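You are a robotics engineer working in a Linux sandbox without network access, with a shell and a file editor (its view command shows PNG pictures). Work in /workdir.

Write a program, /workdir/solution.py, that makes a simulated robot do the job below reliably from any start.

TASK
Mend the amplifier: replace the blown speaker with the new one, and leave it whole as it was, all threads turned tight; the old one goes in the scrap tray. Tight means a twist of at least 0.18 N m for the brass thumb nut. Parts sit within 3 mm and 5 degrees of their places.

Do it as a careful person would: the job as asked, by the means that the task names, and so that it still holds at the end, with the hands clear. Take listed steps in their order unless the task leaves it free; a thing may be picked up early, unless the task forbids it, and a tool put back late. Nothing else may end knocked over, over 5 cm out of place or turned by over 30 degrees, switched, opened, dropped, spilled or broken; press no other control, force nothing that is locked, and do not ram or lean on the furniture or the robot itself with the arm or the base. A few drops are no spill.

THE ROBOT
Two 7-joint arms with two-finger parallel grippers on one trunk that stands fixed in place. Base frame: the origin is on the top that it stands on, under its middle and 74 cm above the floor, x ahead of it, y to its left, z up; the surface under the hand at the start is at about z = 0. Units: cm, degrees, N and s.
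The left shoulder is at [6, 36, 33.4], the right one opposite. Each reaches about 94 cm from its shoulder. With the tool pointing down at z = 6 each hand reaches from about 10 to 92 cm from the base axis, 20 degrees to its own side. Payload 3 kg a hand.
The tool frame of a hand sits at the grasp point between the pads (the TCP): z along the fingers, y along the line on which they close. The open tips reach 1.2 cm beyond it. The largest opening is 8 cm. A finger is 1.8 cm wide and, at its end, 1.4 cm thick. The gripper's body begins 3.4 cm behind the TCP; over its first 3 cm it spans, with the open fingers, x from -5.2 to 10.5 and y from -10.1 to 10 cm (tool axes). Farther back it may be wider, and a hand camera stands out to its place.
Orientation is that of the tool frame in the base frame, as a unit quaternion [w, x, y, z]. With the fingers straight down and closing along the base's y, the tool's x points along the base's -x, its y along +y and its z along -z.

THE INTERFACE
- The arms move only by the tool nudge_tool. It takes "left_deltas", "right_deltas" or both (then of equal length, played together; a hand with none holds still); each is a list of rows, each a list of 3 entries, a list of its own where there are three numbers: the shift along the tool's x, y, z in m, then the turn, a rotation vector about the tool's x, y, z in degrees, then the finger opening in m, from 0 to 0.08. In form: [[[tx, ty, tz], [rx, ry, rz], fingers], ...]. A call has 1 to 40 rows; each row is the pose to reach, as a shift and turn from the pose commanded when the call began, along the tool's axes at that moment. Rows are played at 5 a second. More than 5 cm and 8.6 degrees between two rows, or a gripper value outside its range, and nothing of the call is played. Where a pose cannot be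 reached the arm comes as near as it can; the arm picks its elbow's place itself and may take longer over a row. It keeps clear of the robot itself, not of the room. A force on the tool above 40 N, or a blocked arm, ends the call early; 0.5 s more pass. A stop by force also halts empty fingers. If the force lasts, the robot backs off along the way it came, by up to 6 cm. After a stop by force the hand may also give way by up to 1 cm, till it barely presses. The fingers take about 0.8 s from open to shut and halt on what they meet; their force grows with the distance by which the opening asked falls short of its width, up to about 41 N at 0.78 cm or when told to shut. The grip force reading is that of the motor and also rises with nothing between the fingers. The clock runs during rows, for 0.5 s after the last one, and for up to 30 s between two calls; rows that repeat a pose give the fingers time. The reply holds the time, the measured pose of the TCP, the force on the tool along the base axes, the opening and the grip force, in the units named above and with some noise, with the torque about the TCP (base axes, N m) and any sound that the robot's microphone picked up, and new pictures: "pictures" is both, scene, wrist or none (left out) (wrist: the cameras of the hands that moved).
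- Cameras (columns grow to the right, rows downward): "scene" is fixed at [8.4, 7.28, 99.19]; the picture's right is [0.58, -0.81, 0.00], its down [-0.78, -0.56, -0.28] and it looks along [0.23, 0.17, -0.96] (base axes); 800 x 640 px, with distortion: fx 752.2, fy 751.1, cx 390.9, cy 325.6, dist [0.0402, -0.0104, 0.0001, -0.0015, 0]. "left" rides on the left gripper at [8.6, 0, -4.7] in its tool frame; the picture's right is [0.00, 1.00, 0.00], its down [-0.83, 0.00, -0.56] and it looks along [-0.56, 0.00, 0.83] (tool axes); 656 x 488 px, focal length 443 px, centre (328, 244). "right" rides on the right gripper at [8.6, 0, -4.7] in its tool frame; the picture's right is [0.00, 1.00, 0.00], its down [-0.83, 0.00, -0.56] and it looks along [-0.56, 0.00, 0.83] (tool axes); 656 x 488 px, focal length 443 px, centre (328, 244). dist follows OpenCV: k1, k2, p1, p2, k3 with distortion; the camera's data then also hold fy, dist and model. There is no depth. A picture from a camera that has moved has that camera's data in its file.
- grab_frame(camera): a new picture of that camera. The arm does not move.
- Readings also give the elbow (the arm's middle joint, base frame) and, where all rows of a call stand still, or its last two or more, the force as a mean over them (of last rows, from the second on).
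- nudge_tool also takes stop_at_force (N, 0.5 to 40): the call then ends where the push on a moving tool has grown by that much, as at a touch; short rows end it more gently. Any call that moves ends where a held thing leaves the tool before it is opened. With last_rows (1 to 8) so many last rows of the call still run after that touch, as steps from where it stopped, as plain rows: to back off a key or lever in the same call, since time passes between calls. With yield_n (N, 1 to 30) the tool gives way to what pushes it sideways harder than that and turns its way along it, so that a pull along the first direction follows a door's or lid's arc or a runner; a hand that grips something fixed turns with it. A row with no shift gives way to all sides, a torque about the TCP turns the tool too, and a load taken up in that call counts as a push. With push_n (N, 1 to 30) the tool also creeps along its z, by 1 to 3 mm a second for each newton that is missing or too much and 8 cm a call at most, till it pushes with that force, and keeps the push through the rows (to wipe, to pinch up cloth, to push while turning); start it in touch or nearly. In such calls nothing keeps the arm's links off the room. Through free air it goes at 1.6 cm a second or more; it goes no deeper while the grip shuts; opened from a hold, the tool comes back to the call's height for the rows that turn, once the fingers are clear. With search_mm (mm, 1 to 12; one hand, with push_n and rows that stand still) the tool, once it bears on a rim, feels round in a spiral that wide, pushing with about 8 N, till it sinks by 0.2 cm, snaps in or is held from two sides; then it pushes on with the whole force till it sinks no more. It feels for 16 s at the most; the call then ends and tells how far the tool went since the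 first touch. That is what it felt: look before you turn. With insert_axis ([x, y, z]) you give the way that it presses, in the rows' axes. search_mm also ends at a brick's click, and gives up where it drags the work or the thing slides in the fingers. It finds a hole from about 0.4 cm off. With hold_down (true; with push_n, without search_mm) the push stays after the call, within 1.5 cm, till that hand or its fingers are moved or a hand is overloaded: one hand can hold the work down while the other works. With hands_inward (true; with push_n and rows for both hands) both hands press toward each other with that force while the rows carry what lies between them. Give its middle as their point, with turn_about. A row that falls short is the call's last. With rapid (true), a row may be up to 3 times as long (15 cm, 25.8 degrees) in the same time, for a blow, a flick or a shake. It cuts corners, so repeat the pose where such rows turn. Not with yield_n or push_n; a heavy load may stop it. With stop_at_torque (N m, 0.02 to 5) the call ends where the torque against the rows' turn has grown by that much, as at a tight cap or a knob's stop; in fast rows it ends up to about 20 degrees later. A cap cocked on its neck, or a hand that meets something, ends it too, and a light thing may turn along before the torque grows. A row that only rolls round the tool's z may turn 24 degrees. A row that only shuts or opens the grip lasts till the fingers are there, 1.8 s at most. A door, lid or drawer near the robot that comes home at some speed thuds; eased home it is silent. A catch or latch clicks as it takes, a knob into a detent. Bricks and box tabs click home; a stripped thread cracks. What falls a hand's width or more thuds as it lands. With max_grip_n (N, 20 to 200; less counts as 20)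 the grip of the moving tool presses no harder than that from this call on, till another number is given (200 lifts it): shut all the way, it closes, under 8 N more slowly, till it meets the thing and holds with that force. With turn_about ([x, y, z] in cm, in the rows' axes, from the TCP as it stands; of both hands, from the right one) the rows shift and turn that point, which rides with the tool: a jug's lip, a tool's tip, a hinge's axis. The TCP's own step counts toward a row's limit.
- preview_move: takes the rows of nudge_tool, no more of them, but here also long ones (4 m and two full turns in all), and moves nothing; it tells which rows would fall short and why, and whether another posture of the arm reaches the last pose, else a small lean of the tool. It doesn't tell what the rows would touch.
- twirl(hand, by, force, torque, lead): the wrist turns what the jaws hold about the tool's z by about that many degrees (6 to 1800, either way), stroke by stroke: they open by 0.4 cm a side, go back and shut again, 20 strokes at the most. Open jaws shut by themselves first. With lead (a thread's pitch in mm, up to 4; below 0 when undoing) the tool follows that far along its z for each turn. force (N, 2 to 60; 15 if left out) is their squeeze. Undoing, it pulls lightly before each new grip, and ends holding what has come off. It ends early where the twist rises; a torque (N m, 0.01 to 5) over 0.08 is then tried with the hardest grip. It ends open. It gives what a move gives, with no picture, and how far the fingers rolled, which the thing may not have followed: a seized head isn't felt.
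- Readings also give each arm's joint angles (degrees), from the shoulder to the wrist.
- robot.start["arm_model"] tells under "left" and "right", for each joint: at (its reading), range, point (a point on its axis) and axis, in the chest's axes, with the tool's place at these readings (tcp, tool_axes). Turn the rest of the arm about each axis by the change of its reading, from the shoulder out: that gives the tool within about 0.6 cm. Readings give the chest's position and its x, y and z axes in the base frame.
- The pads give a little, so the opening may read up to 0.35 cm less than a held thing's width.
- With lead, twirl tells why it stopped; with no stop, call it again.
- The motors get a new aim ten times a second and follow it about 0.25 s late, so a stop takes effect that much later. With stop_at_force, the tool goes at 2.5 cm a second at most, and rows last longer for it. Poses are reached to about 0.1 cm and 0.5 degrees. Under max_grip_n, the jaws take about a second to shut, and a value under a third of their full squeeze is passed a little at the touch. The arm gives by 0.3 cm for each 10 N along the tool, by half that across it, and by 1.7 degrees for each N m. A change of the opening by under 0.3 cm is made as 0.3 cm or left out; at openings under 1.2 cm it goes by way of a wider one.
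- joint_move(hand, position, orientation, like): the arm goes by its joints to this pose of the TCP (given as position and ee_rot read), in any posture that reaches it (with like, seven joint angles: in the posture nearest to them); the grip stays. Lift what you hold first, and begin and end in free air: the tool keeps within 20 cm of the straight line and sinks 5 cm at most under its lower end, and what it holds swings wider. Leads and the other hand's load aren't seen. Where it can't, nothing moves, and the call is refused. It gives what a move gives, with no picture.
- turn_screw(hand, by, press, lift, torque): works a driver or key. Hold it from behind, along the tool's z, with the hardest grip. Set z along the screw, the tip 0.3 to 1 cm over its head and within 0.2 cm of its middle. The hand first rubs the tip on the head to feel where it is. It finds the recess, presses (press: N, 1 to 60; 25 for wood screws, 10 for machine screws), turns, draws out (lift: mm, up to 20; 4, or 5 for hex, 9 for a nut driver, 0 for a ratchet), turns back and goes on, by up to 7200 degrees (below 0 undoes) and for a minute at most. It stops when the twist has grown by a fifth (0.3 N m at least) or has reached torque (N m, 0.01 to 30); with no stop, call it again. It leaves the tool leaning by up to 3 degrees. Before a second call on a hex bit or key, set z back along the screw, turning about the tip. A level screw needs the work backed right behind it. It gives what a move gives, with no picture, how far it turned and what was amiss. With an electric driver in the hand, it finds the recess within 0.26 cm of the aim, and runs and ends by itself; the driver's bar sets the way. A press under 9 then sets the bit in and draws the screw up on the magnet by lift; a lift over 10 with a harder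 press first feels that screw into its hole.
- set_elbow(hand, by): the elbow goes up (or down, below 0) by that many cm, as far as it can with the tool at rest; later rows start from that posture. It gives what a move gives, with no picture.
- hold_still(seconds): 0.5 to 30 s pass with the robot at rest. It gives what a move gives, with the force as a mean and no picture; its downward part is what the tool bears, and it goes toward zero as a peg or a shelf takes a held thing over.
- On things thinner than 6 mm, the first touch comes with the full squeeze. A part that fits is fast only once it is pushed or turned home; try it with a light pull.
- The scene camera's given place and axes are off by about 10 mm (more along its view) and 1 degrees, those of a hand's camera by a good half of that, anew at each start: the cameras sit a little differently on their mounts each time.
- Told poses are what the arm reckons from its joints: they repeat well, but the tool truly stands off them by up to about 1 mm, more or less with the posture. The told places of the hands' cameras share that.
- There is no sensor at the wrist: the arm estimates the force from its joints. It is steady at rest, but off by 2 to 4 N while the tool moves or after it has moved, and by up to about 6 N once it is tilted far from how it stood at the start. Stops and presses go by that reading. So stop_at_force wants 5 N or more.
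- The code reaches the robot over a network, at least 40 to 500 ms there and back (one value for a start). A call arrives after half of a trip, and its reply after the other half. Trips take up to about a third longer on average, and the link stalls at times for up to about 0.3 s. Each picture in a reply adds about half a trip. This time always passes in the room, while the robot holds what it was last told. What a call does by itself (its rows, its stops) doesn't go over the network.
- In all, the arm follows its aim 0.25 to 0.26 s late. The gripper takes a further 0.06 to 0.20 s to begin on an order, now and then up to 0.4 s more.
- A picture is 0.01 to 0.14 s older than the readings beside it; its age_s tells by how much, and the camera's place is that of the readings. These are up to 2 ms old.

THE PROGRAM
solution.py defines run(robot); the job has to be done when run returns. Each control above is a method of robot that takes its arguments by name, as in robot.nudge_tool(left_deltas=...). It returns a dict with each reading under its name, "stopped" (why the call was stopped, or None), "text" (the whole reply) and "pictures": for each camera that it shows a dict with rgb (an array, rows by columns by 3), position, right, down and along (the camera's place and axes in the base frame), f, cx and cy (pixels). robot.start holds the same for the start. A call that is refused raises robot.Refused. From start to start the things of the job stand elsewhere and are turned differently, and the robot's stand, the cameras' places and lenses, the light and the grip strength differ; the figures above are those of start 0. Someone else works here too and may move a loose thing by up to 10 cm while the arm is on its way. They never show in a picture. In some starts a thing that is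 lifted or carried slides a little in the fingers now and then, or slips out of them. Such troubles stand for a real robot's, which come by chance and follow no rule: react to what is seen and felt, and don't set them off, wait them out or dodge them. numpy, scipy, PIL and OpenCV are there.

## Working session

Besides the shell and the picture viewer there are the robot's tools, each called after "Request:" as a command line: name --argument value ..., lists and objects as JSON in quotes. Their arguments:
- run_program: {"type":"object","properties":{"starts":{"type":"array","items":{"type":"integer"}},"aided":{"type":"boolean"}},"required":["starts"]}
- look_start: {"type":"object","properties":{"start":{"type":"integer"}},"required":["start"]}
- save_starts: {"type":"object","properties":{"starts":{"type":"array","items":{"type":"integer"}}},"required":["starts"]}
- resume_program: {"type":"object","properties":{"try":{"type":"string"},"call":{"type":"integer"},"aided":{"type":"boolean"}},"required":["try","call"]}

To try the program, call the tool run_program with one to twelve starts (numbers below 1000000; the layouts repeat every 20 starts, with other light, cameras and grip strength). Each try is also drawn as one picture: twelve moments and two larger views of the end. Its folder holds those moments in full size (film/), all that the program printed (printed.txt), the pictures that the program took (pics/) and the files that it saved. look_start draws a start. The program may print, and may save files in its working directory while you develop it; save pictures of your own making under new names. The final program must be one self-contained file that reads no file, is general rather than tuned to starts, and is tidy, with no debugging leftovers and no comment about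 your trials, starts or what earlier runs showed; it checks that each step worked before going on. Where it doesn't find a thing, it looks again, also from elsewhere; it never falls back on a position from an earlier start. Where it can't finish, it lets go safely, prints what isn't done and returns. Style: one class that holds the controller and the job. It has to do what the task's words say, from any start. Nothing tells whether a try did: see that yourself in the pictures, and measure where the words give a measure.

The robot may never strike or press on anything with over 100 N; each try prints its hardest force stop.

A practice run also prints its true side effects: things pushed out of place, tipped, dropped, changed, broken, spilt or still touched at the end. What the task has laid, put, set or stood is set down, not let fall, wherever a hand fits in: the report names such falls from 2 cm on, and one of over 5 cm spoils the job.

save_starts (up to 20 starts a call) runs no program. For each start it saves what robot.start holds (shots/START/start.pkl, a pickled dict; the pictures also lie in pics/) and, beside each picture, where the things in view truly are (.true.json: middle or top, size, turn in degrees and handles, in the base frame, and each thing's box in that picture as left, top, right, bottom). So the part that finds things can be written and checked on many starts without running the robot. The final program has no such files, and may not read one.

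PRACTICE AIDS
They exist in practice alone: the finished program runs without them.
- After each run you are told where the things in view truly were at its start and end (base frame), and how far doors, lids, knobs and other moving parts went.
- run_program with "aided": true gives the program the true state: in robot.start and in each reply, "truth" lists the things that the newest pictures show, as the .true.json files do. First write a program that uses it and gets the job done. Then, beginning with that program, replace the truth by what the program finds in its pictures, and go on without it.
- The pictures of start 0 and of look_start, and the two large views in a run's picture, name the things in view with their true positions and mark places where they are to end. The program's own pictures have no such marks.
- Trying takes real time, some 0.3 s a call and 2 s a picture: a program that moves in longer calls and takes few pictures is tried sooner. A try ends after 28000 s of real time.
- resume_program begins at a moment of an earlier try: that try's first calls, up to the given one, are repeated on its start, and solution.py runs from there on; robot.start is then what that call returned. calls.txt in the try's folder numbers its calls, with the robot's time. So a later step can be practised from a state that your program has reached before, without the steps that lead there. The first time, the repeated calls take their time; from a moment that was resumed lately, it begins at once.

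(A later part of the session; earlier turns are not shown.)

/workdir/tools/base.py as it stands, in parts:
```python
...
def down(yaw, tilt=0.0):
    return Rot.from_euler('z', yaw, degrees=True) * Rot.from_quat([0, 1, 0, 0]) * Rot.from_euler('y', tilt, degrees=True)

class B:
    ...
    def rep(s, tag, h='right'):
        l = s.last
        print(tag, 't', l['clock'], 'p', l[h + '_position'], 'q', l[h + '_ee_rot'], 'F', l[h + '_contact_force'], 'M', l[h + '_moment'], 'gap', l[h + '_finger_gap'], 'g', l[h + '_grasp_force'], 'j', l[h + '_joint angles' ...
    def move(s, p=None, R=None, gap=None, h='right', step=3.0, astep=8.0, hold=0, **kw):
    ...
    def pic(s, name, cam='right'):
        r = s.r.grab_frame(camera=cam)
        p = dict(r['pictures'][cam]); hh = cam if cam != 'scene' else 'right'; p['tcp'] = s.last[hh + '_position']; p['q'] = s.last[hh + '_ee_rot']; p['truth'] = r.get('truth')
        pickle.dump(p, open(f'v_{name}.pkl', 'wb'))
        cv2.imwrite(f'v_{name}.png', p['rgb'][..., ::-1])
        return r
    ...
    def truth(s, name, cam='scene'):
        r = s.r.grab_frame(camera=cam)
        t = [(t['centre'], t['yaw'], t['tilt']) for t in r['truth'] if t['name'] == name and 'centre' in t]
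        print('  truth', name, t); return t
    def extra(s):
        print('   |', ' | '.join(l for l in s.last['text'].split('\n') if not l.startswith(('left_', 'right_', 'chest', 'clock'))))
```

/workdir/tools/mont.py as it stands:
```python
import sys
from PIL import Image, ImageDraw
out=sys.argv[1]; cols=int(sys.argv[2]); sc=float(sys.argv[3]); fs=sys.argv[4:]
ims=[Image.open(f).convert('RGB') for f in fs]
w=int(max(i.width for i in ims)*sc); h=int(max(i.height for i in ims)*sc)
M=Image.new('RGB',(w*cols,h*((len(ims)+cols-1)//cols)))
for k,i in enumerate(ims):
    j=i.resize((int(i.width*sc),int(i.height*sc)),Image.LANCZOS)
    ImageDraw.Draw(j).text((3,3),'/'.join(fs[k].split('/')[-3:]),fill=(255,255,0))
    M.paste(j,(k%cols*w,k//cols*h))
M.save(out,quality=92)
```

Request:
run_program --starts '[0]' --aided true

```text
start 0: the program ran to its end; ended at 292 s after 26 calls; force stops 0; side effects: sp nut1 is still touched; picture: runs/003_start0/film.png
truly, at the start (base frame, cm): new speaker middle [39.3, 47.1, 3.4], turned -1.0 degrees; clamp bar middle [30.0, 19.0, 7.6], turned -90.0 degrees; brass thumb nut middle [30.0, 25.8, 8.6], turned -90.0 degrees; brass thumb nut middle [30.0, 12.2, 8.6], turned -90.0 degrees; blown speaker middle [30.4, 19.0, 4.6], turned -90.0 degrees; scrap tray top [37.0, -3.2, 1.3], turned -90.0 degrees; speaker change leaflet middle [59.5, 20.1, 13.3], turned -90.0 degrees; scrap tray middle [37.0, -3.2, 2.0], turned -90.0 degrees; practice amplifier cabinet middle [32.6, 19.0, 4.9], turned -90.0 degrees; blue pedal lead middle [31.4, 65.3, 0.4]; amplifier work board middle [32.0, 19.0, 0.5], turned -90.0 degrees; red pedal lead middle [31.4, 73.7, 0.4]; blue patch plug middle [20.5, 63.2, 0.7],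 turned -90.0 degrees; blue patch plug middle [20.5, 67.4, 0.7], turned -90.0 degrees; drum pad set volume knob middle [81.1, -7.0, 8.4], turned to 0.0 degrees (shut 0.0, open 270.0); red patch plug middle [20.5, 71.6, 0.7], turned -90.0 degrees
truly, at the end (base frame, cm): new speaker middle [39.3, 47.1, 3.4], turned -1.0 degrees; clamp bar middle [29.9, 18.9, 7.6], turned -90.0 degrees; brass thumb nut middle [30.0, 25.7, 8.6], turned -90.0 degrees; brass thumb nut middle [29.9, 12.1, 9.7], turned 87.0 degrees; blown speaker middle [30.4, 18.9, 4.6], turned -90.0 degrees; scrap tray top [37.0, -3.2, 1.3], turned -90.0 degrees; practice amplifier cabinet middle [32.6, 18.9, 4.9], turned -90.0 degrees; amplifier work board middle [32.0, 19.0, 0.5], turned -90.0 degrees; scrap tray middle [37.0, -3.2, 2.0], turned -90.0 degrees; speaker change leaflet middle [59.5, 20.1, 13.3], turned -90.0 degrees; blue pedal lead middle [31.4, 65.3, 0.4]; blue patch plug middle [20.5, 63.2, 0.7], turned -90.0 degrees; blue patch plug middle [20.5, 67.4, 0.7], turned -90.0 degrees; red patch plug middle [20.5, 71.6, 0.7], turned -90.0 degrees; red pedal lead middle [31.4, 73.7, 0.4]; red patch plug middle [20.5, 75.8, 0.7], turned -90.0 degrees
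truly, parts that move: drum pad set volume knob turns from 0 (shut) to 270 (open) degrees: 0 at the start, 0 to 0 on the way, 0 at the end
 [1.0, -0.1, 1.8] M [0.05, -0.02, -0.14] gap 3.96 g 0.2 j [26.8, 26.3, 34.8, 128.6, -27.5, 32.3, -36.7] stop None
   | fingers rolled: -359.0 | strokes: 4
  truth brass thumb nut [([30.0, 25.8, 8.6], -90.0, 0), ([30.0, 12.2, 8.6], -83.0, 0)]
tw t 97.2 p [29.96, 12.13, 9.62] q [0.001, 0.858, -0.513, -0.006] F [0.6, 1.2, 2.7] M [-0.1, 0.0, -0.02] gap 3.78 g 0.1 j [27.3, 26.0, 34.3, 128.7, -26.3, 32.2, -36.7] stop None
   | fingers rolled: -360.0 | strokes: 5
  truth brass thumb nut [([30.0, 25.7, 8.6], -90.0, 0), ([30.0, 12.1, 8.7], -84.0, 0)]
tw t 133.8 p [29.94, 12.12, 9.77] q [-0.001, 0.858, -0.513, -0.007] F [0.4, -0.6, 0.8] M [0.05, -0.04, 0.03] gap 3.78 g 0.0 j [27.4, 25.7, 34.2, 128.9, -25.8, 31.9, -37.1] stop None
   | fingers rolled: -360.0 | strokes: 4
  truth brass thumb nut [([30.0, 25.7, 8.6], -90.0, 0), ([29.9, 12.1, 8.8], -84.0, 0)]
tw t 170.4 p [29.93, 12.1, 9.86] q [-0.002, 0.859, -0.513, -0.008] F [2.1, -0.2, 1.1] M [-0.01, 0.32, -0.31] gap 3.78 g 0.1 j [27.4, 25.4, 34.2, 129.1, -25.4, 31.8, -37.5] stop None
   | fingers rolled: -360.0 | strokes: 4
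  truth brass thumb nut [([30.0, 25.7, 8.6], -90.0, 0), ([29.9, 12.1, 8.9], -84.0, 0)]
tw t 207.1 p [29.94, 12.09, 9.98] q [-0.002, 0.859, -0.511, -0.012] F [0.3, -0.7, 2.3] M [0.08, 0.1, -0.2] gap 3.78 g 0.0 j [27.0, 25.3, 34.5, 129.2, -24.7, 31.7, -38.3] stop None
   | fingers rolled: -360.0 | strokes: 4
  truth brass thumb nut [([30.0, 25.7, 8.6], -90.0, 0), ([29.9, 12.1, 9.0], -84.0, 0)]
tw t 244.1 p [29.94, 12.06, 10.07] q [-0.002, 0.86, -0.51, -0.012] F [-0.1, -2.0, 1.9] M [0.1, -0.06, 0.02] gap 3.78 g 0.2 j [26.8, 25.2, 34.7, 129.2, -24.6, 31.8, -38.6] stop None
   | fingers rolled: -360.0 | strokes: 4
  truth brass thumb nut [([30.0, 25.7, 8.6], -90.0, 0), ([29.9, 12.1, 9.1], -84.0, 0)]
tw t 281.3 p [29.92, 12.04, 10.28] q [-0.002, 0.861, -0.508, -0.013] F [0.5, -1.2, 4.1] M [-0.11, 0.12, -0.1] gap 3.78 g 0.1 j [26.4, 24.9, 35.1, 129.3, -24.2, 32.0, -39.1] stop None
   | fingers rolled: -360.0 | strokes: 4
  truth brass thumb nut [([30.0, 25.7, 8.6], -90.0, 0), ([29.9, 12.1, 9.2], -83.0, 0)]
tw t 290.8 p [29.94, 12.06, 10.8] q [-0.013, 0.581, 0.814, 0.0] F [1.0, -1.6, 1.9] M [-0.02, 0.09, -0.19] gap 2.37 g 19.6 j [-0.3, 42.2, 62.7, 126.2, -53.6, 45.6, -190.6] stop it has come off its thread and is still held
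   | fingers rolled: -170.0 | strokes: 2 | stopped: it has come off its thread and is still held
  truth brass thumb nut [([30.0, 25.7, 8.6], -90.0, 0), ([29.9, 12.1, 9.7], 87.0, 3)]
```

```bash
cd /workdir; cut -c1-330 runs/003_start0/printed.txt | head -16; R=runs/003_start0; python3 tools/mont.py out/a.jpg 3 0.95 $R/v_above.png $R/v_at.png $R/v_off.png
```

```text
above t 6.9 p [30.01, 12.26, 13.05] q [0.0, 0.0, 1.0, 0.0] F [1.7, 0.5, 2.9] M [-0.07, 0.15, -0.1] gap 3.6 g 0.1 j [47.7, 17.5, 15.5, 129.6, -8.3, 33.7, 69.4] stop None
above t 8.0 p [30.05, 12.16, 12.94] q [0.0, 0.0, 1.0, 0.0] F [0.6, 0.4, 3.3] M [-0.08, 0.05, -0.09] gap 3.6 g 0.0 j [47.6, 17.6, 15.4, 129.7, -8.4, 33.5, 69.4] stop None
at t 10.6 p [29.87, 12.23, 9.39] q [0.0, 0.0, 1.0, 0.0] F [-1.0, 0.9, 4.5] M [-0.06, -0.13, 0.03] gap 3.6 g 0.0 j [48.8, 22.3, 14.0, 129.4, -10.8, 29.3, 71.2] stop None
at t 11.5 p [30.04, 12.21, 9.42] q [0.0, 0.0, 1.0, 0.0] F [-1.8, 1.1, 4.0] M [-0.1, -0.24, 0.07] gap 3.6 g 0.1 j [48.7, 22.3, 13.9, 129.3, -10.7, 29.4, 71.1] stop None
tw t 52.6 p [29.98, 12.14, 9.56] q [-0.001, 0.863, -0.506, -0.003] F [1.0, -0.1, 1.8] M [0.05, -0.02, -0.14] gap 3.96 g 0.2 j [26.8, 26.3, 34.8, 128.6, -27.5, 32.3, -36.7] stop None
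   | fingers rolled: -359.0 | strokes: 4
  truth brass thumb nut [([30.0, 25.8, 8.6], -90.0, 0), ([30.0, 12.2, 8.6], -83.0, 0)]
tw t 97.2 p [29.96, 12.13, 9.62] q [0.001, 0.858, -0.513, -0.006] F [0.6, 1.2, 2.7] M [-0.1, 0.0, -0.02] gap 3.78 g 0.1 j [27.3, 26.0, 34.3, 128.7, -26.3, 32.2, -36.7] stop None
   | fingers rolled: -360.0 | strokes: 5
  truth brass thumb nut [([30.0, 25.7, 8.6], -90.0, 0), ([30.0, 12.1, 8.7], -84.0, 0)]
tw t 133.8 p [29.94, 12.12, 9.77] q [-0.001, 0.858, -0.513, -0.007] F [0.4, -0.6, 0.8] M [0.05, -0.04, 0.03] gap 3.78 g 0.0 j [27.4, 25.7, 34.2, 128.9, -25.8, 31.9, -37.1] stop None
   | fingers rolled: -360.0 | strokes: 4
  truth brass thumb nut [([30.0, 25.7, 8.6], -90.0, 0), ([29.9, 12.1, 8.8], -84.0, 0)]
tw t 170.4 p [29.93, 12.1, 9.86] q [-0.002, 0.859, -0.513, -0.008] F [2.1, -0.2, 1.1] M [-0.01, 0.32, -0.31] gap 3.78 g 0.1 j [27.4, 25.4, 34.2, 129.1, -25.4, 31.8, -37.5] stop None
   | fingers rolled: -360.0 | strokes: 4
  truth brass thumb nut [([30.0, 25.7, 8.6], -90.0, 0), ([29.9, 12.1, 8.9], -84.0, 0)]
```

View /workdir/out/a.jpg

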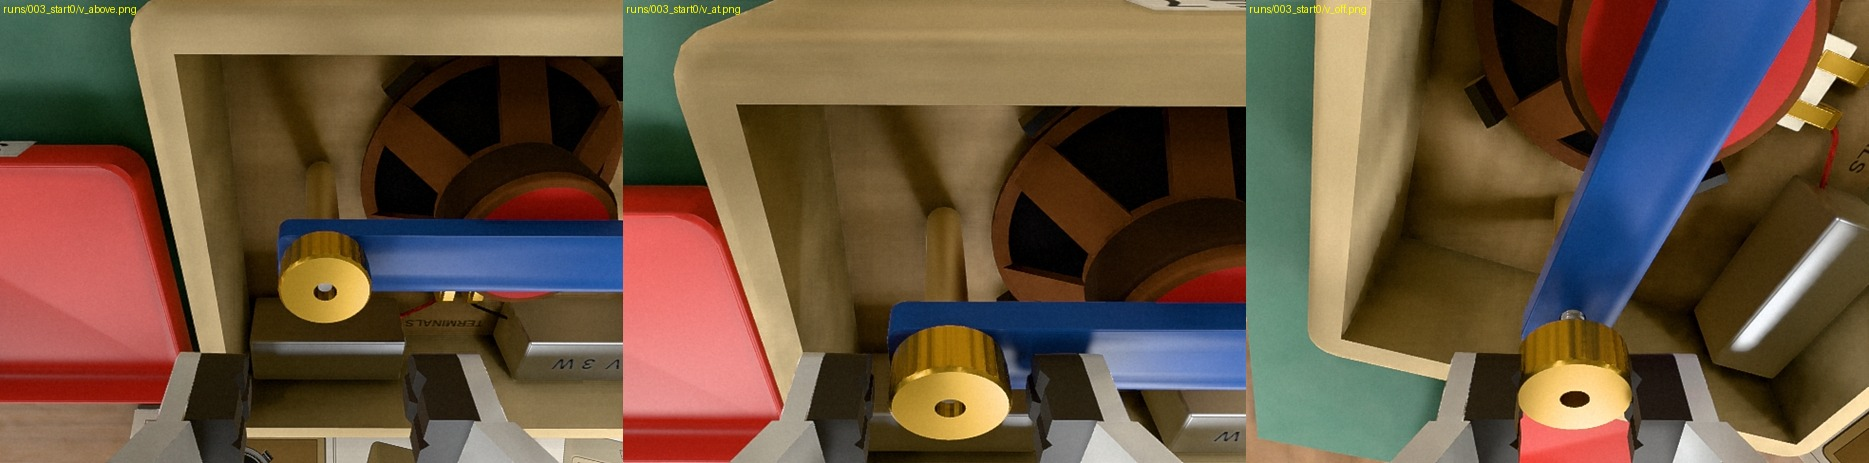

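```bash
cd /workdir; tail -4 runs/003_start0/calls.txt; cat tools/base.py > solution.py; cat >> solution.py <<'E'

def run(robot):
    b = B(robot)
    b.last = robot.hold_still(seconds=0.5); b.gap['right'] = 2.1
    b.move([29.94, 12.1, 13]); b.rep('up'); b.truth('brass thumb nut', 'right')
    b.move([29.94, 12.1, 13], down(40)); b.move([29.94, 12.1, 13], down(40)); b.rep('up'); b.pic('up'); b.truth('brass thumb nut', 'right')
    b.move([29.94, 12.1, 11], down(40)); b.move([29.94, 12.1, 11], down(40)); b.rep('near'); b.pic('near'); b.truth('brass thumb nut', 'right')
    row = [[0,0,0],[0,0,0],0.021]
    b.last = robot.nudge_tool(right_deltas=[row]*10, push_n=6); b.rep('push'); b.extra(); b.truth('brass thumb nut', 'right'); b.pic('push')
    for i in range(3):
        b.last = robot.nudge_tool(right_deltas=[[[0,0,0],[0,0,8*k],0.021] for k in range(1,9)], push_n=6); b.rep('turn'); b.extra(); b.truth('brass thumb nut', 'right')
    b.pic('turned')
    b.last = robot.nudge_tool(right_deltas=[[[0,0,-0.001*k],[0,0,0],0.021] for k in (1,2,3,3,3)], stop_at_force=8); b.rep('pull'); b.extra(); b.truth('brass thumb nut', 'right')
    b.pic('pulled')
E
```

```text
23 281.6 s grab_frame
24 290.8 s twirl
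25 291.1 s grab_frame
26 291.5 s grab_frame
```

Request:
resume_program --try "003_start0" --call 26 --aided true

```text
start 0: the program ran to its end; ended at 316 s after 24 calls; force stops 0; side effects: sp nut1 is still touched; picture: runs/004_start0/film.png
truly, at the start (base frame, cm): new speaker middle [39.3, 47.1, 3.4], turned -1.0 degrees; clamp bar middle [30.0, 19.0, 7.6], turned -90.0 degrees; brass thumb nut middle [30.0, 25.8, 8.6], turned -90.0 degrees; brass thumb nut middle [30.0, 12.2, 8.6], turned -90.0 degrees; blown speaker middle [30.4, 19.0, 4.6], turned -90.0 degrees; scrap tray top [37.0, -3.2, 1.3], turned -90.0 degrees; speaker change leaflet middle [59.5, 20.1, 13.3], turned -90.0 degrees; scrap tray middle [37.0, -3.2, 2.0], turned -90.0 degrees; practice amplifier cabinet middle [32.6, 19.0, 4.9], turned -90.0 degrees; blue pedal lead middle [31.4, 65.3, 0.4]; amplifier work board middle [32.0, 19.0, 0.5], turned -90.0 degrees; red pedal lead middle [31.4, 73.7, 0.4]; blue patch plug middle [20.5, 63.2, 0.7], turned -90.0 degrees; blue patch plug middle [20.5, 67.4, 0.7], turned -90.0 degrees; drum pad set volume knob middle [81.1, -7.0, 8.4], turned to 0.0 degrees (shut 0.0, open 270.0); red patch plug middle [20.5, 71.6, 0.7], turned -90.0 degrees
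truly, at the end (base frame, cm): new speaker middle [39.3, 47.1, 3.4], turned -1.0 degrees; clamp bar middle [29.9, 18.9, 7.6], turned -90.0 degrees; brass thumb nut middle [29.9, 25.7, 8.6], turned -90.0 degrees; brass thumb nut middle [29.9, 12.1, 9.2], turned -76.0 degrees; blown speaker middle [30.3, 18.9, 4.6], turned -90.0 degrees; practice amplifier cabinet middle [32.6, 18.9, 4.9], turned -90.0 degrees; amplifier work board middle [32.0, 19.0, 0.5], turned -90.0 degrees; scrap tray middle [37.0, -3.2, 2.0], turned -90.0 degrees; speaker change leaflet middle [59.5, 20.1, 13.3], turned -90.0 degrees; blue pedal lead middle [31.4, 65.3, 0.4]; blue patch plug middle [20.5, 63.2, 0.7], turned -90.0 degrees; blue patch plug middle [20.5, 67.4, 0.7], turned -90.0 degrees; red patch plug middle [20.5, 71.6, 0.7], turned -90.0 degrees; red pedal lead middle [31.4, 73.7, 0.4]; red patch plug middle [20.5, 75.8, 0.7], turned -90.0 degrees; yellow patch plug middle [20.5, -25.2, 0.7], turned -90.0 degrees
truly, parts that move: drum pad set volume knob turns from 0 (shut) to 270 (open) degrees: 0 at the start, 0 to 0 on the way, 0 at the end
-0.7, 1.1] M [-0.04, 0.1, -0.17] gap 2.37 g 22.0 j [-12.8, 98.4, 93.6, 123.1, -94.0, 97.0, -208.8] stop None
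  truth brass thumb nut [([30.0, 25.7, 8.6], -90.0, 0), ([29.9, 12.1, 11.9], 116.0, 3)]
near t 300.4 p [29.86, 12.13, 13.02] q [-0.011, 0.354, 0.935, -0.002] F [1.2, -0.7, 1.1] M [-0.06, 0.13, -0.15] gap 2.37 g 21.9 j [-12.8, 98.4, 93.6, 123.1, -94.0, 96.9, -208.9] stop None
  truth brass thumb nut [([30.0, 25.7, 8.6], -90.0, 0), ([29.9, 12.1, 11.9], 116.0, 3)]
push t 303.9 p [29.86, 12.13, 12.17] q [-0.011, 0.354, 0.935, -0.002] F [0.9, -0.1, 1.4] M [-0.11, 0.26, -0.03] gap 2.37 g 22.2 j [-13.0, 98.5, 92.5, 123.1, -94.7, 96.1, -208.9] stop None
   | right joints allow a turn about the tool's z of: [320.0, 0.0]
  truth brass thumb nut [([30.0, 25.7, 8.6], -90.0, 0), ([29.9, 12.1, 11.1], 116.0, 3)]
turn t 307.1 p [29.84, 12.12, 11.57] q [-0.008, 0.796, 0.606, -0.005] F [0.1, 0.6, 2.7] M [-0.13, 0.04, 0.09] gap 2.37 g 21.5 j [-13.1, 95.4, 90.5, 123.2, -93.5, 92.8, -144.7] stop None
   | right joints allow a turn about the tool's z of: [260.0, -60.0]
  truth brass thumb nut [([30.0, 25.7, 8.6], -90.0, 0), ([29.9, 12.1, 10.5], 52.0, 2)]
turn t 310.0 p [29.83, 12.1, 10.96] q [-0.004, 0.996, 0.094, -0.008] F [2.1, -0.7, 1.7] M [0.05, 0.28, -0.08] gap 2.37 g 20.9 j [-13.2, 93.3, 88.9, 123.2, -92.6, 90.3, -80.8] stop None
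   | right joints allow a turn about the tool's z of: [190.0, -120.0]
  truth brass thumb nut [([30.0, 25.7, 8.6], -90.0, 0), ([29.8, 12.1, 9.9], -12.0, 1)]
turn t 312.7 p [29.87, 12.08, 10.3] q [0.0, 0.893, -0.45, -0.009] F [4.1, -3.2, 3.3] M [0.12, 0.29, -0.19] gap 2.37 g 21.5 j [-13.2, 90.9, 87.1, 123.1, -91.6, 87.4, -16.5] stop None
   | right joints allow a turn about the tool's z of: [130.0, -190.0]
  truth brass thumb nut [([29.9, 25.7, 8.6], -90.0, 0), ([29.9, 12.1, 9.2], -76.0, 0)]
pull t 315.0 p [29.87, 12.08, 10.3] q [0.0, 0.894, -0.448, -0.009] F [3.8, -1.5, 2.0] M [0.09, 0.29, -0.24] gap 2.37 g 21.6 j [-13.0, 87.6, 85.8, 123.2, -89.5, 84.5, -16.6] stop stopped in row 4 (right hand): the force on the tool changed by as much as was asked; the commanded pose now lies on the row's line, as far along as the tool got
   | right joints allow a turn about the tool's z of: [130.0, -190.0] | stopped in row 4 (right hand): the force on the tool changed by as much as was asked; the commanded pose now lies on the row's line, as far along as the tool got
  truth brass thumb nut [([29.9, 25.7, 8.6], -90.0, 0), ([29.9, 12.1, 9.2], -76.0, 0)]
```

```bash
cd /workdir; ls runs; cut -c1-330 $(ls -d runs/* | tail -1)/printed.txt
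```

```text
002_start0
003_start0
004_start0
up t 294.4 p [29.9, 12.1, 13.03] q [-0.013, 0.581, 0.814, 0.0] F [-0.5, -0.5, 0.5] M [-0.06, -0.04, -0.14] gap 2.37 g 21.6 j [-2.8, 40.3, 66.2, 126.6, -50.9, 47.3, -192.1] stop None
  truth brass thumb nut [([30.0, 25.7, 8.6], -90.0, 0), ([29.9, 12.1, 12.0], 87.0, 3)]
up t 297.8 p [29.85, 12.14, 13.01] q [-0.01, 0.353, 0.936, -0.002] F [0.9, -0.7, 1.1] M [-0.04, 0.1, -0.17] gap 2.37 g 22.0 j [-12.8, 98.4, 93.6, 123.1, -94.0, 97.0, -208.8] stop None
  truth brass thumb nut [([30.0, 25.7, 8.6], -90.0, 0), ([29.9, 12.1, 11.9], 116.0, 3)]
near t 300.4 p [29.86, 12.13, 13.02] q [-0.011, 0.354, 0.935, -0.002] F [1.2, -0.7, 1.1] M [-0.06, 0.13, -0.15] gap 2.37 g 21.9 j [-12.8, 98.4, 93.6, 123.1, -94.0, 96.9, -208.9] stop None
  truth brass thumb nut [([30.0, 25.7, 8.6], -90.0, 0), ([29.9, 12.1, 11.9], 116.0, 3)]
push t 303.9 p [29.86, 12.13, 12.17] q [-0.011, 0.354, 0.935, -0.002] F [0.9, -0.1, 1.4] M [-0.11, 0.26, -0.03] gap 2.37 g 22.2 j [-13.0, 98.5, 92.5, 123.1, -94.7, 96.1, -208.9] stop None
   | right joints allow a turn about the tool's z of: [320.0, 0.0]
  truth brass thumb nut [([30.0, 25.7, 8.6], -90.0, 0), ([29.9, 12.1, 11.1], 116.0, 3)]
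turn t 307.1 p [29.84, 12.12, 11.57] q [-0.008, 0.796, 0.606, -0.005] F [0.1, 0.6, 2.7] M [-0.13, 0.04, 0.09] gap 2.37 g 21.5 j [-13.1, 95.4, 90.5, 123.2, -93.5, 92.8, -144.7] stop None
   | right joints allow a turn about the tool's z of: [260.0, -60.0]
  truth brass thumb nut [([30.0, 25.7, 8.6], -90.0, 0), ([29.9, 12.1, 10.5], 52.0, 2)]
turn t 310.0 p [29.83, 12.1, 10.96] q [-0.004, 0.996, 0.094, -0.008] F [2.1, -0.7, 1.7] M [0.05, 0.28, -0.08] gap 2.37 g 20.9 j [-13.2, 93.3, 88.9, 123.2, -92.6, 90.3, -80.8] stop None
   | right joints allow a turn about the tool's z of: [190.0, -120.0]
  truth brass thumb nut [([30.0, 25.7, 8.6], -90.0, 0), ([29.8, 12.1, 9.9], -12.0, 1)]
turn t 312.7 p [29.87, 12.08, 10.3] q [0.0, 0.893, -0.45, -0.009] F [4.1, -3.2, 3.3] M [0.12, 0.29, -0.19] gap 2.37 g 21.5 j [-13.2, 90.9, 87.1, 123.1, -91.6, 87.4, -16.5] stop None
   | right joints allow a turn about the tool's z of: [130.0, -190.0]
  truth brass thumb nut [([29.9, 25.7, 8.6], -90.0, 0), ([29.9, 12.1, 9.2], -76.0, 0)]
pull t 315.0 p [29.87, 12.08, 10.3] q [0.0, 0.894, -0.448, -0.009] F [3.8, -1.5, 2.0] M [0.09, 0.29, -0.24] gap 2.37 g 21.6 j [-13.0, 87.6, 85.8, 123.2, -89.5, 84.5, -16.6] stop stopped in row 4 (right hand): the force on the tool changed by as much as was asked; the commanded pose now lies on the row's line, as far along as the
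   | right joints allow a turn about the tool's z of: [130.0, -190.0] | stopped in row 4 (right hand): the force on the tool changed by as much as was asked; the commanded pose now lies on the row's line, as far along as the tool got
  truth brass thumb nut [([29.9, 25.7, 8.6], -90.0, 0), ([29.9, 12.1, 9.2], -76.0, 0)]
```

```bash
cd /workdir; cat > tools/base.py <<'E'
import numpy as np, cv2, pickle
from scipy.spatial.transform import Rotation as Rot

def down(yaw, tilt=0.0):
    return Rot.from_euler('z', yaw, degrees=True) * Rot.from_quat([0, 1, 0, 0]) * Rot.from_euler('y', tilt, degrees=True)
def wrap(a): return (a + 180) % 360 - 180

class B:
    def __init__(s, robot):
        s.r = robot; s.last = robot.start
        if 'right_position' not in s.last: s.last = robot.hold_still(seconds=0.5)
        s.gap = {h: min(8.0, s.last[h + '_finger_gap']) for h in ('left', 'right')}
    def pose(s, h='right'):
        q = s.last[h + '_ee_rot']
        return np.array(s.last[h + '_position'], float), Rot.from_quat([q[1], q[2], q[3], q[0]])
    def yaw(s, h='right'):
        p, R = s.pose(h); y = R.apply([0, 1, 0]); a = np.degrees(np.arctan2(-y[0], y[1]))
        j7 = s.last[h + '_joint angles'][6]
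        az = np.degrees(np.arctan2(p[1] - (36 if h == 'left' else -36), p[0] - 6))
        g = az + (j7 if h == 'left' else -j7)
        return g + wrap(a - g)
    def rep(s, tag, h='right'):
        l = s.last
        print(tag, 't', l['clock'], 'p', l[h + '_position'], 'yaw %.1f' % s.yaw(h), 'F', l[h + '_contact_force'], 'M', l[h + '_moment'], 'gap', l[h + '_finger_gap'], 'g', l[h + '_grasp_force'], 'j', [round(j) for j in l[h + '_joint angles']], 'stop', (l['stopped'] or '')[:70])
    def rows(s, rows, h='right', **kw):
        s.last = s.r.nudge_tool(**{h + '_deltas': [[[float(x) / 100 for x in d], [float(x) for x in r], float(g) / 100] for d, r, g in rows]}, **kw)
        s.gap[h] = rows[-1][2]
        return s.last
    def move(s, p=None, yaw=None, tilt=0, gap=None, h='right', step=3.0, astep=8.0, hold=0, **kw):
        if gap is not None: s.gap[h] = gap
        while True:
            p0, R0 = s.pose(h); y0 = s.yaw(h)
            if p is None: p = p0
            if yaw is None: yaw = y0
            p = np.array(p, float)
            e0 = (down(y0).inv() * R0).as_rotvec(degrees=True); e1 = np.array([0, tilt, 0.])
            n = max(1, int(np.ceil(max(np.linalg.norm(p - p0) / step, np.hypot(yaw - y0, np.linalg.norm(e1 - e0)) / astep))))
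            rows = []
            for k in range(1, n + 1):
                u = k / n; R = down(y0 + u * (yaw - y0)) * Rot.from_rotvec(e0 + u * (e1 - e0), degrees=True)
                rows.append((R0.inv().apply(u * (p - p0)), (R0.inv() * R).as_rotvec(degrees=True), s.gap[h]))
            rows += [rows[-1]] * hold
            s.rows(rows[:40], h, **kw)
            if n <= 40 or s.last['stopped']: return s.last
    def settle(s, p, yaw, h='right', tol=0.04):
        for i in range(3):
            s.move(p, yaw, h=h)
            if np.linalg.norm(s.pose(h)[0] - p) < tol: break
    def pic(s, name, cam='right'):
        r = s.r.grab_frame(camera=cam)
        hh = cam if cam != 'scene' else 'right'
        p = dict(r['pictures'][cam]); p['tcp'] = s.last[hh + '_position']; p['q'] = s.last[hh + '_ee_rot']; p['truth'] = r.get('truth'); p['gap'] = s.last[hh + '_finger_gap']
        pickle.dump(p, open(f'v_{name}.pkl', 'wb'))
        cv2.imwrite(f'v_{name}.png', p['rgb'][..., ::-1])
        return r
    def look(s, target, dist, yaw, tilt, h='right'):
        R = down(yaw, tilt)
        along = R.apply([-0.5627, 0, 0.8267]); cam = np.array(target, float) - dist * along
        return s.move(cam - R.apply([8.6, 0, -4.7]), yaw, tilt, h=h)
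    def truth(s, name, cam='right'):
        r = s.r.grab_frame(camera=cam)
        t = [(t['centre'], t['yaw'], t['tilt']) for t in r['truth'] if t['name'] == name and 'centre' in t]
        print('  truth', name, t); return t
    def extra(s):
        print('   |', ' | '.join(l for l in s.last['text'].split('\n') if not l.startswith(('left_', 'right_', 'chest', 'clock'))))
E
cat tools/base.py > solution.py; cat >> solution.py <<'E'

def roll(b, a, g, dz=0, step=22, **kw):
    n = int(np.ceil(abs(a) / step))
    return [([0, 0, dz * k / n], [0, 0, a * k / n], g) for k in range(1, n + 1)]

def run(robot):
    b = B(robot); N = 'brass thumb nut'; Z = [0, 0, 0]
    p, R = b.pose('right')
    b.move([p[0], p[1], 38]); 
    b.move([30, 62, 36], h='left')
    b.move([30, 25.8, 30], 0)
    b.move([30, 25.8, 12], -20, gap=3.4); b.rep('above')
    z = 9.4
    b.settle([30, 25.8, z], -20); b.rep('at')
    for i in range(14):
        try:
            b.rows([(Z, Z, 1.8)] + roll(b, -270, 1.8, -0.075))
        except robot.Refused as e:
            print('refused', e)
            b.rows([(Z, Z, 1.8)] + roll(b, -270, 1.8))
        b.rep('turned'); z0 = b.pose()[0][2]
        b.rows([([0, 0, -0.3], Z, 1.8)] * 2); b.rep('pull')
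        if b.pose()[0][2] - z0 > 0.2: break
        z += 0.075
        b.rows([([0, 0, 0.3], Z, 1.8), ([0, 0, 0.3], Z, 3.4)] + [([0, 0, 0.3], r, g) for d, r, g in roll(b, 270, 3.4)]); b.rep('back')
        if i % 3 == 0: b.truth(N)
        b.move([30, 25.8, z], -20)
    b.truth(N); b.pic('off')
    b.move([30, 25.8, 12], 250); b.pic('up'); b.truth(N)
    b.move([30, 25.8, z + 0.25], 250); b.rep('near')
    b.move([30, 25.8, z - 0.1], 250); b.rep('press'); b.truth(N)
    for i in range(14):
        b.rows([(Z, Z, 1.8)] + roll(b, 270, 1.8), stop_at_torque=0.1); b.rep('tighten')
        if i % 3 == 0: b.truth(N)
        if b.last['stopped']: break
        z -= 0.075
        b.rows([(Z, Z, 3.4)] + roll(b, -270, 3.4))
        b.move([30, 25.8, z], 250)
    b.truth(N)
    for i in range(12):
        b.rows([(Z, [0, 0, 2.5], 1.8), (Z, [0, 0, 5], 1.8)]); b.rep('step'); b.truth(N)
        if abs(b.last['right_moment'][2]) > 0.6: break
E
```

```text
(no output)
```

Request:
run_program --starts '[1]' --aided true

```text
start 1: the program ran to its end; ended at 109 s after 78 calls; force stops 0; side effects: sp nut0 is still touched; picture: runs/005_start1/film.png
truly, at the start (base frame, cm): new speaker middle [26.7, 39.3, 3.4], turned 155.0 degrees; clamp bar middle [30.0, 19.0, 7.6], turned -90.0 degrees; brass thumb nut middle [30.0, 25.8, 8.6], turned -90.0 degrees; brass thumb nut middle [30.0, 12.2, 8.6], turned -90.0 degrees; blown speaker middle [30.4, 19.0, 4.6], turned -90.0 degrees; scrap tray top [37.0, -3.2, 1.3], turned -90.0 degrees; speaker change leaflet middle [60.9, 12.7, 13.3], turned -88.0 degrees; practice amplifier cabinet middle [32.7, 19.0, 4.9], turned -90.0 degrees; amplifier work board middle [32.0, 19.0, 0.5], turned -90.0 degrees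; blue pedal lead middle [31.4, 65.3, 0.4]; scrap tray middle [37.0, -3.2, 2.0], turned -90.0 degrees; drum pad set power switch middle [80.6, -22.0, 9.0], turned to -0.0 degrees (shut 0.0, open 36.0)
truly, at the end (base frame, cm): new speaker middle [26.7, 39.3, 3.4], turned 155.0 degrees; clamp bar middle [30.0, 19.0, 7.6], turned -90.0 degrees; brass thumb nut middle [30.0, 25.8, 9.2], turned 90.0 degrees; brass thumb nut middle [30.0, 12.2, 8.6], turned -90.0 degrees; blown speaker middle [30.4, 19.0, 4.6], turned -90.0 degrees; practice amplifier cabinet middle [32.7, 19.0, 4.9], turned -90.0 degrees; amplifier work board middle [32.0, 19.0, 0.5], turned -90.0 degrees; scrap tray middle [37.0, -3.2, 2.0], turned -90.0 degrees; speaker change leaflet middle [60.9, 12.7, 13.3], turned -88.0 degrees; blue pedal lead middle [31.4, 65.3, 0.4]; blue patch plug middle [20.5, 63.2, 0.7], turned -90.0 degrees
truly, parts that move: drum pad set power switch turns from 0 (shut) to 36 (open) degrees: -0 at the start, -0 to -0 on the way, -0 at the end
5.78, 9.9] yaw 207.3 F [-0.1, 1.2, 1.3] M [-0.16, -0.02, 0.07] gap 2.35 g 35.2 j [28, 51, 48, 98, -46, 53, -112] stop 
  truth brass thumb nut [([30.0, 25.8, 9.2], 140.0, 0), ([30.0, 12.2, 8.6], -90.0, 0)]
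step t 97.9 p [29.96, 25.78, 9.9] yaw 202.1 F [-0.5, 2.4, 1.2] M [-0.26, 0.06, 0.07] gap 2.35 g 34.6 j [28, 50, 48, 98, -46, 52, -108] stop 
  truth brass thumb nut [([30.0, 25.8, 9.2], 135.0, 0), ([30.0, 12.2, 8.6], -90.0, 0)]
step t 99.1 p [29.96, 25.79, 9.89] yaw 197.2 F [0.7, 0.9, 0.6] M [-0.08, 0.09, 0.06] gap 2.35 g 35.4 j [29, 50, 47, 98, -45, 52, -103] stop 
  truth brass thumb nut [([30.0, 25.8, 9.2], 130.0, 0), ([30.0, 12.2, 8.6], -90.0, 0)]
step t 100.2 p [29.96, 25.79, 9.89] yaw 192.2 F [-0.4, 1.6, 1.6] M [-0.05, -0.01, 0.01] gap 2.35 g 35.5 j [29, 49, 46, 99, -44, 51, -98] stop 
  truth brass thumb nut [([30.0, 25.8, 9.2], 125.0, 0), ([30.0, 12.2, 8.6], -90.0, 0)]
step t 101.4 p [29.96, 25.8, 9.89] yaw 187.2 F [-1.2, 1.8, 0.9] M [-0.15, -0.06, -0.04] gap 2.35 g 35.4 j [30, 49, 45, 99, -43, 51, -94] stop 
  truth brass thumb nut [([30.0, 25.8, 9.2], 120.0, 0), ([30.0, 12.2, 8.6], -90.0, 0)]
step t 102.6 p [29.95, 25.8, 9.89] yaw 182.3 F [-0.9, 1.5, 1.0] M [-0.2, -0.12, -0.1] gap 2.35 g 34.8 j [30, 48, 44, 99, -42, 51, -89] stop 
  truth brass thumb nut [([30.0, 25.8, 9.2], 115.0, 0), ([30.0, 12.2, 8.6], -90.0, 0)]
step t 103.8 p [29.96, 25.8, 9.89] yaw 177.3 F [-1.1, 1.4, 0.6] M [-0.32, -0.05, -0.24] gap 2.35 g 34.9 j [31, 48, 44, 99, -41, 50, -85] stop 
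  truth brass thumb nut [([30.0, 25.8, 9.2], 110.0, 0), ([30.0, 12.2, 8.6], -90.0, 0)]
step t 105.0 p [29.96, 25.81, 9.89] yaw 172.3 F [-0.3, 2.4, 0.2] M [-0.38, 0.12, -0.23] gap 2.35 g 35.0 j [32, 48, 43, 99, -41, 50, -80] stop 
  truth brass thumb nut [([30.0, 25.8, 9.2], 105.0, 0), ([30.0, 12.2, 8.6], -90.0, 0)]
step t 106.1 p [29.96, 25.81, 9.89] yaw 167.3 F [-1.7, 2.1, 0.9] M [-0.19, -0.02, -0.2] gap 2.35 g 35.3 j [32, 47, 42, 99, -40, 50, -75] stop 
  truth brass thumb nut [([30.0, 25.8, 9.2], 100.0, 0), ([30.0, 12.2, 8.6], -90.0, 0)]
step t 107.3 p [29.96, 25.81, 9.88] yaw 162.5 F [-0.7, 1.6, 1.5] M [-0.21, -0.04, -0.15] gap 2.35 g 34.7 j [33, 47, 41, 99, -39, 49, -71] stop 
  truth brass thumb nut [([30.0, 25.8, 9.2], 95.0, 0), ([30.0, 12.2, 8.6], -90.0, 0)]
step t 108.5 p [29.98, 25.82, 9.86] yaw 157.5 F [-1.7, 2.1, 0.8] M [-0.25, -0.02, -0.13] gap 2.35 g 35.1 j [34, 46, 40, 99, -38, 49, -66] stop 
  truth brass thumb nut [([30.0, 25.8, 9.2], 90.0, 0), ([30.0, 12.2, 8.6], -90.0, 0)]
```

```bash
cd /workdir; ls runs; cut -c1-230 $(ls -d runs/* | tail -1)/printed.txt
```

```text
002_start0
003_start0
004_start0
005_start1
above t 8.1 p [29.96, 25.72, 11.97] yaw -20.0 F [-0.4, 1.9, 1.9] M [-0.15, 0.02, -0.02] gap 3.42 g 0.1 j [60, 35, 10, 101, -8, 44, 94] stop 
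at t 9.7 p [30.02, 25.8, 9.37] yaw -19.9 F [-0.3, 1.2, 1.1] M [-0.18, -0.03, -0.13] gap 3.42 g 0.0 j [60, 38, 9, 100, -9, 42, 94] stop 
turned t 13.5 p [29.97, 25.78, 9.45] yaw 250.6 F [-3.7, -1.1, 1.2] M [-0.15, -0.08, -0.12] gap 2.35 g 34.5 j [25, 54, 52, 97, -52, 56, -153] stop 
pull t 14.5 p [29.97, 25.78, 9.45] yaw 250.6 F [-3.0, 1.0, -5.3] M [-0.04, -0.04, -0.11] gap 2.35 g 35.1 j [25, 54, 52, 97, -52, 56, -153] stop 
back t 18.3 p [30.01, 25.84, 9.52] yaw -20.0 F [-0.7, 1.9, 0.4] M [-0.22, -0.08, -0.06] gap 3.34 g 0.0 j [61, 38, 9, 100, -8, 42, 94] stop 
  truth brass thumb nut [([30.0, 25.8, 8.7], -177.0, 0), ([30.0, 12.2, 8.6], -90.0, 0)]
turned t 22.9 p [29.99, 25.82, 9.48] yaw 250.4 F [-2.9, 2.3, -0.2] M [-0.3, -0.28, -0.21] gap 2.35 g 35.3 j [25, 55, 53, 97, -52, 56, -153] stop 
pull t 23.9 p [29.99, 25.82, 9.48] yaw 250.3 F [-1.5, 3.9, -6.0] M [-0.24, -0.21, -0.25] gap 2.35 g 34.8 j [25, 55, 53, 97, -52, 56, -152] stop 
back t 27.6 p [30.0, 25.82, 9.52] yaw -20.0 F [0.0, 1.3, 1.6] M [-0.17, 0.05, -0.14] gap 3.34 g 0.0 j [62, 38, 8, 101, -8, 42, 94] stop 
turned t 32.2 p [29.98, 25.79, 9.62] yaw 250.2 F [-1.8, 2.3, -0.4] M [-0.19, -0.16, -0.03] gap 2.35 g 35.0 j [24, 55, 54, 97, -53, 56, -152] stop 
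pull t 33.2 p [29.98, 25.79, 9.62] yaw 250.3 F [-0.4, 4.2, -8.0] M [-0.13, -0.07, -0.02] gap 2.35 g 35.5 j [24, 55, 54, 97, -53, 56, -152] stop 
back t 37.0 p [30.0, 25.78, 9.61] yaw -20.0 F [-0.7, 1.8, 0.3] M [-0.14, -0.08, -0.09] gap 3.34 g 0.1 j [61, 38, 9, 101, -8, 42, 94] stop 
turned t 41.5 p [29.95, 25.74, 9.67] yaw 250.6 F [-5.2, -5.5, 1.8] M [-0.09, -0.12, -0.04] gap 2.35 g 35.3 j [24, 54, 53, 98, -52, 56, -153] stop 
pull t 42.5 p [29.96, 25.74, 9.67] yaw 250.8 F [-4.2, 3.3, -7.0] M [-0.13, -0.16, -0.05] gap 2.35 g 35.4 j [24, 54, 53, 98, -52, 56, -153] stop 
back t 46.3 p [30.07, 25.8, 9.75] yaw -20.2 F [-0.3, 0.9, 0.3] M [-0.07, -0.07, -0.08] gap 3.34 g 0.2 j [60, 38, 9, 101, -8, 42, 94] stop 
  truth brass thumb nut [([30.0, 25.8, 8.9], -87.0, 0), ([30.0, 12.2, 8.6], -90.0, 0)]
turned t 50.9 p [29.99, 25.79, 9.78] yaw 250.7 F [-1.1, 0.7, 0.0] M [0.08, 0.04, -0.15] gap 2.35 g 35.4 j [24, 54, 53, 98, -52, 56, -153] stop 
pull t 51.9 p [29.99, 25.79, 9.78] yaw 250.6 F [0.0, 3.5, -6.6] M [0.12, 0.0, -0.13] gap 2.35 g 35.8 j [24, 54, 53, 98, -52, 56, -153] stop 
back t 55.7 p [29.89, 25.82, 9.7] yaw -20.0 F [-0.4, 1.8, 0.0] M [-0.26, -0.17, 0.14] gap 3.34 g 0.1 j [60, 38, 10, 101, -9, 42, 94] stop 
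turned t 60.2 p [29.95, 25.74, 9.88] yaw 251.0 F [-3.4, -0.3, 0.3] M [-0.16, 0.03, -0.11] gap 2.35 g 35.7 j [24, 55, 54, 98, -53, 56, -153] stop 
pull t 61.2 p [29.95, 25.74, 9.88] yaw 251.0 F [-2.5, 2.7, -6.3] M [-0.11, 0.02, -0.1] gap 2.35 g 35.4 j [24, 55, 54, 98, -53, 56, -153] stop 
back t 65.1 p [30.06, 25.83, 9.9] yaw -19.9 F [-1.0, 2.2, 0.0] M [-0.15, -0.05, -0.08] gap 3.34 g 0.1 j [60, 38, 9, 101, -9, 42, 94] stop 
turned t 69.5 p [29.97, 25.82, 10.02] yaw 250.6 F [-0.9, 0.0, 3.4] M [-0.06, -0.02, -0.03] gap 2.35 g 35.2 j [24, 55, 54, 97, -53, 57, -152] stop 
pull t 70.5 p [29.97, 25.82, 10.02] yaw 250.4 F [-0.3, 2.2, -4.6] M [-0.02, -0.04, -0.03] gap 2.35 g 35.3 j [24, 55, 54, 97, -53, 57, -152] stop 
back t 74.4 p [29.98, 25.77, 9.9] yaw -19.9 F [-1.0, 1.4, 2.1] M [-0.19, -0.09, -0.09] gap 3.34 g 0.1 j [60, 38, 10, 101, -9, 42, 94] stop 
  truth brass thumb nut [([30.0, 25.8, 9.1], 3.0, 0), ([30.0, 12.2, 8.6], -90.0, 0)]
turned t 79.1 p [29.96, 25.75, 10.09] yaw 250.7 F [-3.5, -2.3, -0.8] M [-0.15, 0.0, 0.02] gap 2.35 g 34.9 j [23, 55, 55, 97, -53, 57, -153] stop 
pull t 80.1 p [29.96, 25.75, 10.09] yaw 250.8 F [-2.9, 0.4, -5.2] M [-0.13, -0.01, 0.02] gap 2.35 g 35.5 j [23, 55, 55, 97, -53, 57, -153] stop 
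back t 83.9 p [30.03, 25.81, 10.1] yaw -20.0 F [-0.4, 2.0, -0.4] M [-0.2, -0.07, -0.04] gap 3.46 g 0.0 j [60, 38, 10, 101, -8, 42, 94] stop 
turned t 88.5 p [29.99, 25.75, 9.97] yaw 250.3 F [-0.7, 0.9, 0.9] M [-0.18, -0.04, -0.08] gap 2.35 g 35.4 j [24, 55, 55, 97, -53, 57, -152] stop 
pull t 89.5 p [29.99, 25.76, 10.3] yaw 250.2 F [-0.6, 1.4, 0.8] M [-0.13, 0.01, -0.18] gap 2.35 g 35.0 j [23, 55, 55, 97, -53, 58, -152] stop 
  truth brass thumb nut [([30.0, 25.8, 9.6], -177.0, 0), ([30.0, 12.2, 8.6], -90.0, 0)]
  truth brass thumb nut [([30.0, 25.9, 11.3], -177.0, 0), ([30.0, 12.2, 8.6], -90.0, 0)]
near t 91.9 p [29.98, 25.89, 10.25] yaw 250.2 F [-0.9, 0.6, -0.2] M [-0.09, -0.1, -0.05] gap 2.35 g 35.5 j [24, 55, 54, 97, -53, 57, -152] stop 
press t 92.7 p [29.99, 25.76, 9.91] yaw 249.8 F [-2.1, 1.8, -0.3] M [-0.24, -0.06, -0.06] gap 2.35 g 34.8 j [23, 55, 54, 98, -53, 56, -152] stop 
  truth brass thumb nut [([30.0, 25.8, 9.2], -177.0, 0), ([30.0, 12.2, 8.6], -90.0, 0)]
tighten t 94.2 p [29.97, 25.77, 9.9] yaw 217.5 F [-0.8, 1.1, 1.1] M [-0.17, -0.04, 0.03] gap 2.35 g 35.1 j [26, 52, 50, 98, -48, 54, -122] stop stopped in row 4 (right hand): the torque grew by the amount asked; th
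  truth brass thumb nut [([30.0, 25.8, 9.2], 150.0, 0), ([30.0, 12.2, 8.6], -90.0, 0)]
  truth brass thumb nut [([30.0, 25.8, 9.2], 150.0, 0), ([30.0, 12.2, 8.6], -90.0, 0)]
step t 95.6 p [29.96, 25.78, 9.9] yaw 212.5 F [-0.6, 1.6, 0.0] M [-0.14, -0.04, 0.08] gap 2.35 g 35.5 j [27, 51, 49, 98, -47, 53, -117] stop 
  truth brass thumb nut [([30.0, 25.8, 9.2], 145.0, 0), ([30.0, 12.2, 8.6], -90.0, 0)]
step t 96.7 p [29.96, 25.78, 9.9] yaw 207.3 F [-0.1, 1.2, 1.3] M [-0.16, -0.02, 0.07] gap 2.35 g 35.2 j [28, 51, 48, 98, -46, 53, -112] stop 
  truth brass thumb nut [([30.0, 25.8, 9.2], 140.0, 0), ([30.0, 12.2, 8.6], -90.0, 0)]
step t 97.9 p [29.96, 25.78, 9.9] yaw 202.1 F [-0.5, 2.4, 1.2] M [-0.26, 0.06, 0.07] gap 2.35 g 34.6 j [28, 50, 48, 98, -46, 52, -108] stop 
  truth brass thumb nut [([30.0, 25.8, 9.2], 135.0, 0), ([30.0, 12.2, 8.6], -90.0, 0)]
step t 99.1 p [29.96, 25.79, 9.89] yaw 197.2 F [0.7, 0.9, 0.6] M [-0.08, 0.09, 0.06] gap 2.35 g 35.4 j [29, 50, 47, 98, -45, 52, -103] stop 
  truth brass thumb nut [([30.0, 25.8, 9.2], 130.0, 0), ([30.0, 12.2, 8.6], -90.0, 0)]
step t 100.2 p [29.96, 25.79, 9.89] yaw 192.2 F [-0.4, 1.6, 1.6] M [-0.05, -0.01, 0.01] gap 2.35 g 35.5 j [29, 49, 46, 99, -44, 51, -98] stop 
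  truth brass thumb nut [([30.0, 25.8, 9.2], 125.0, 0), ([30.0, 12.2, 8.6], -90.0, 0)]
step t 101.4 p [29.96, 25.8, 9.89] yaw 187.2 F [-1.2, 1.8, 0.9] M [-0.15, -0.06, -0.04] gap 2.35 g 35.4 j [30, 49, 45, 99, -43, 51, -94] stop 
  truth brass thumb nut [([30.0, 25.8, 9.2], 120.0, 0), ([30.0, 12.2, 8.6], -90.0, 0)]
step t 102.6 p [29.95, 25.8, 9.89] yaw 182.3 F [-0.9, 1.5, 1.0] M [-0.2, -0.12, -0.1] gap 2.35 g 34.8 j [30, 48, 44, 99, -42, 51, -89] stop 
  truth brass thumb nut [([30.0, 25.8, 9.2], 115.0, 0), ([30.0, 12.2, 8.6], -90.0, 0)]
step t 103.8 p [29.96, 25.8, 9.89] yaw 177.3 F [-1.1, 1.4, 0.6] M [-0.32, -0.05, -0.24] gap 2.35 g 34.9 j [31, 48, 44, 99, -41, 50, -85] stop 
  truth brass thumb nut [([30.0, 25.8, 9.2], 110.0, 0), ([30.0, 12.2, 8.6], -90.0, 0)]
step t 105.0 p [29.96, 25.81, 9.89] yaw 172.3 F [-0.3, 2.4, 0.2] M [-0.38, 0.12, -0.23] gap 2.35 g 35.0 j [32, 48, 43, 99, -41, 50, -80] stop 
  truth brass thumb nut [([30.0, 25.8, 9.2], 105.0, 0), ([30.0, 12.2, 8.6], -90.0, 0)]
step t 106.1 p [29.96, 25.81, 9.89] yaw 167.3 F [-1.7, 2.1, 0.9] M [-0.19, -0.02, -0.2] gap 2.35 g 35.3 j [32, 47, 42, 99, -40, 50, -75] stop 
  truth brass thumb nut [([30.0, 25.8, 9.2], 100.0, 0), ([30.0, 12.2, 8.6], -90.0, 0)]
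step t 107.3 p [29.96, 25.81, 9.88] yaw 162.5 F [-0.7, 1.6, 1.5] M [-0.21, -0.04, -0.15] gap 2.35 g 34.7 j [33, 47, 41, 99, -39, 49, -71] stop 
  truth brass thumb nut [([30.0, 25.8, 9.2], 95.0, 0), ([30.0, 12.2, 8.6], -90.0, 0)]
step t 108.5 p [29.98, 25.82, 9.86] yaw 157.5 F [-1.7, 2.1, 0.8] M [-0.25, -0.02, -0.13] gap 2.35 g 35.1 j [34, 46, 40, 99, -38, 49, -66] stop 
  truth brass thumb nut [([30.0, 25.8, 9.2], 90.0, 0), ([30.0, 12.2, 8.6], -90.0, 0)]
```

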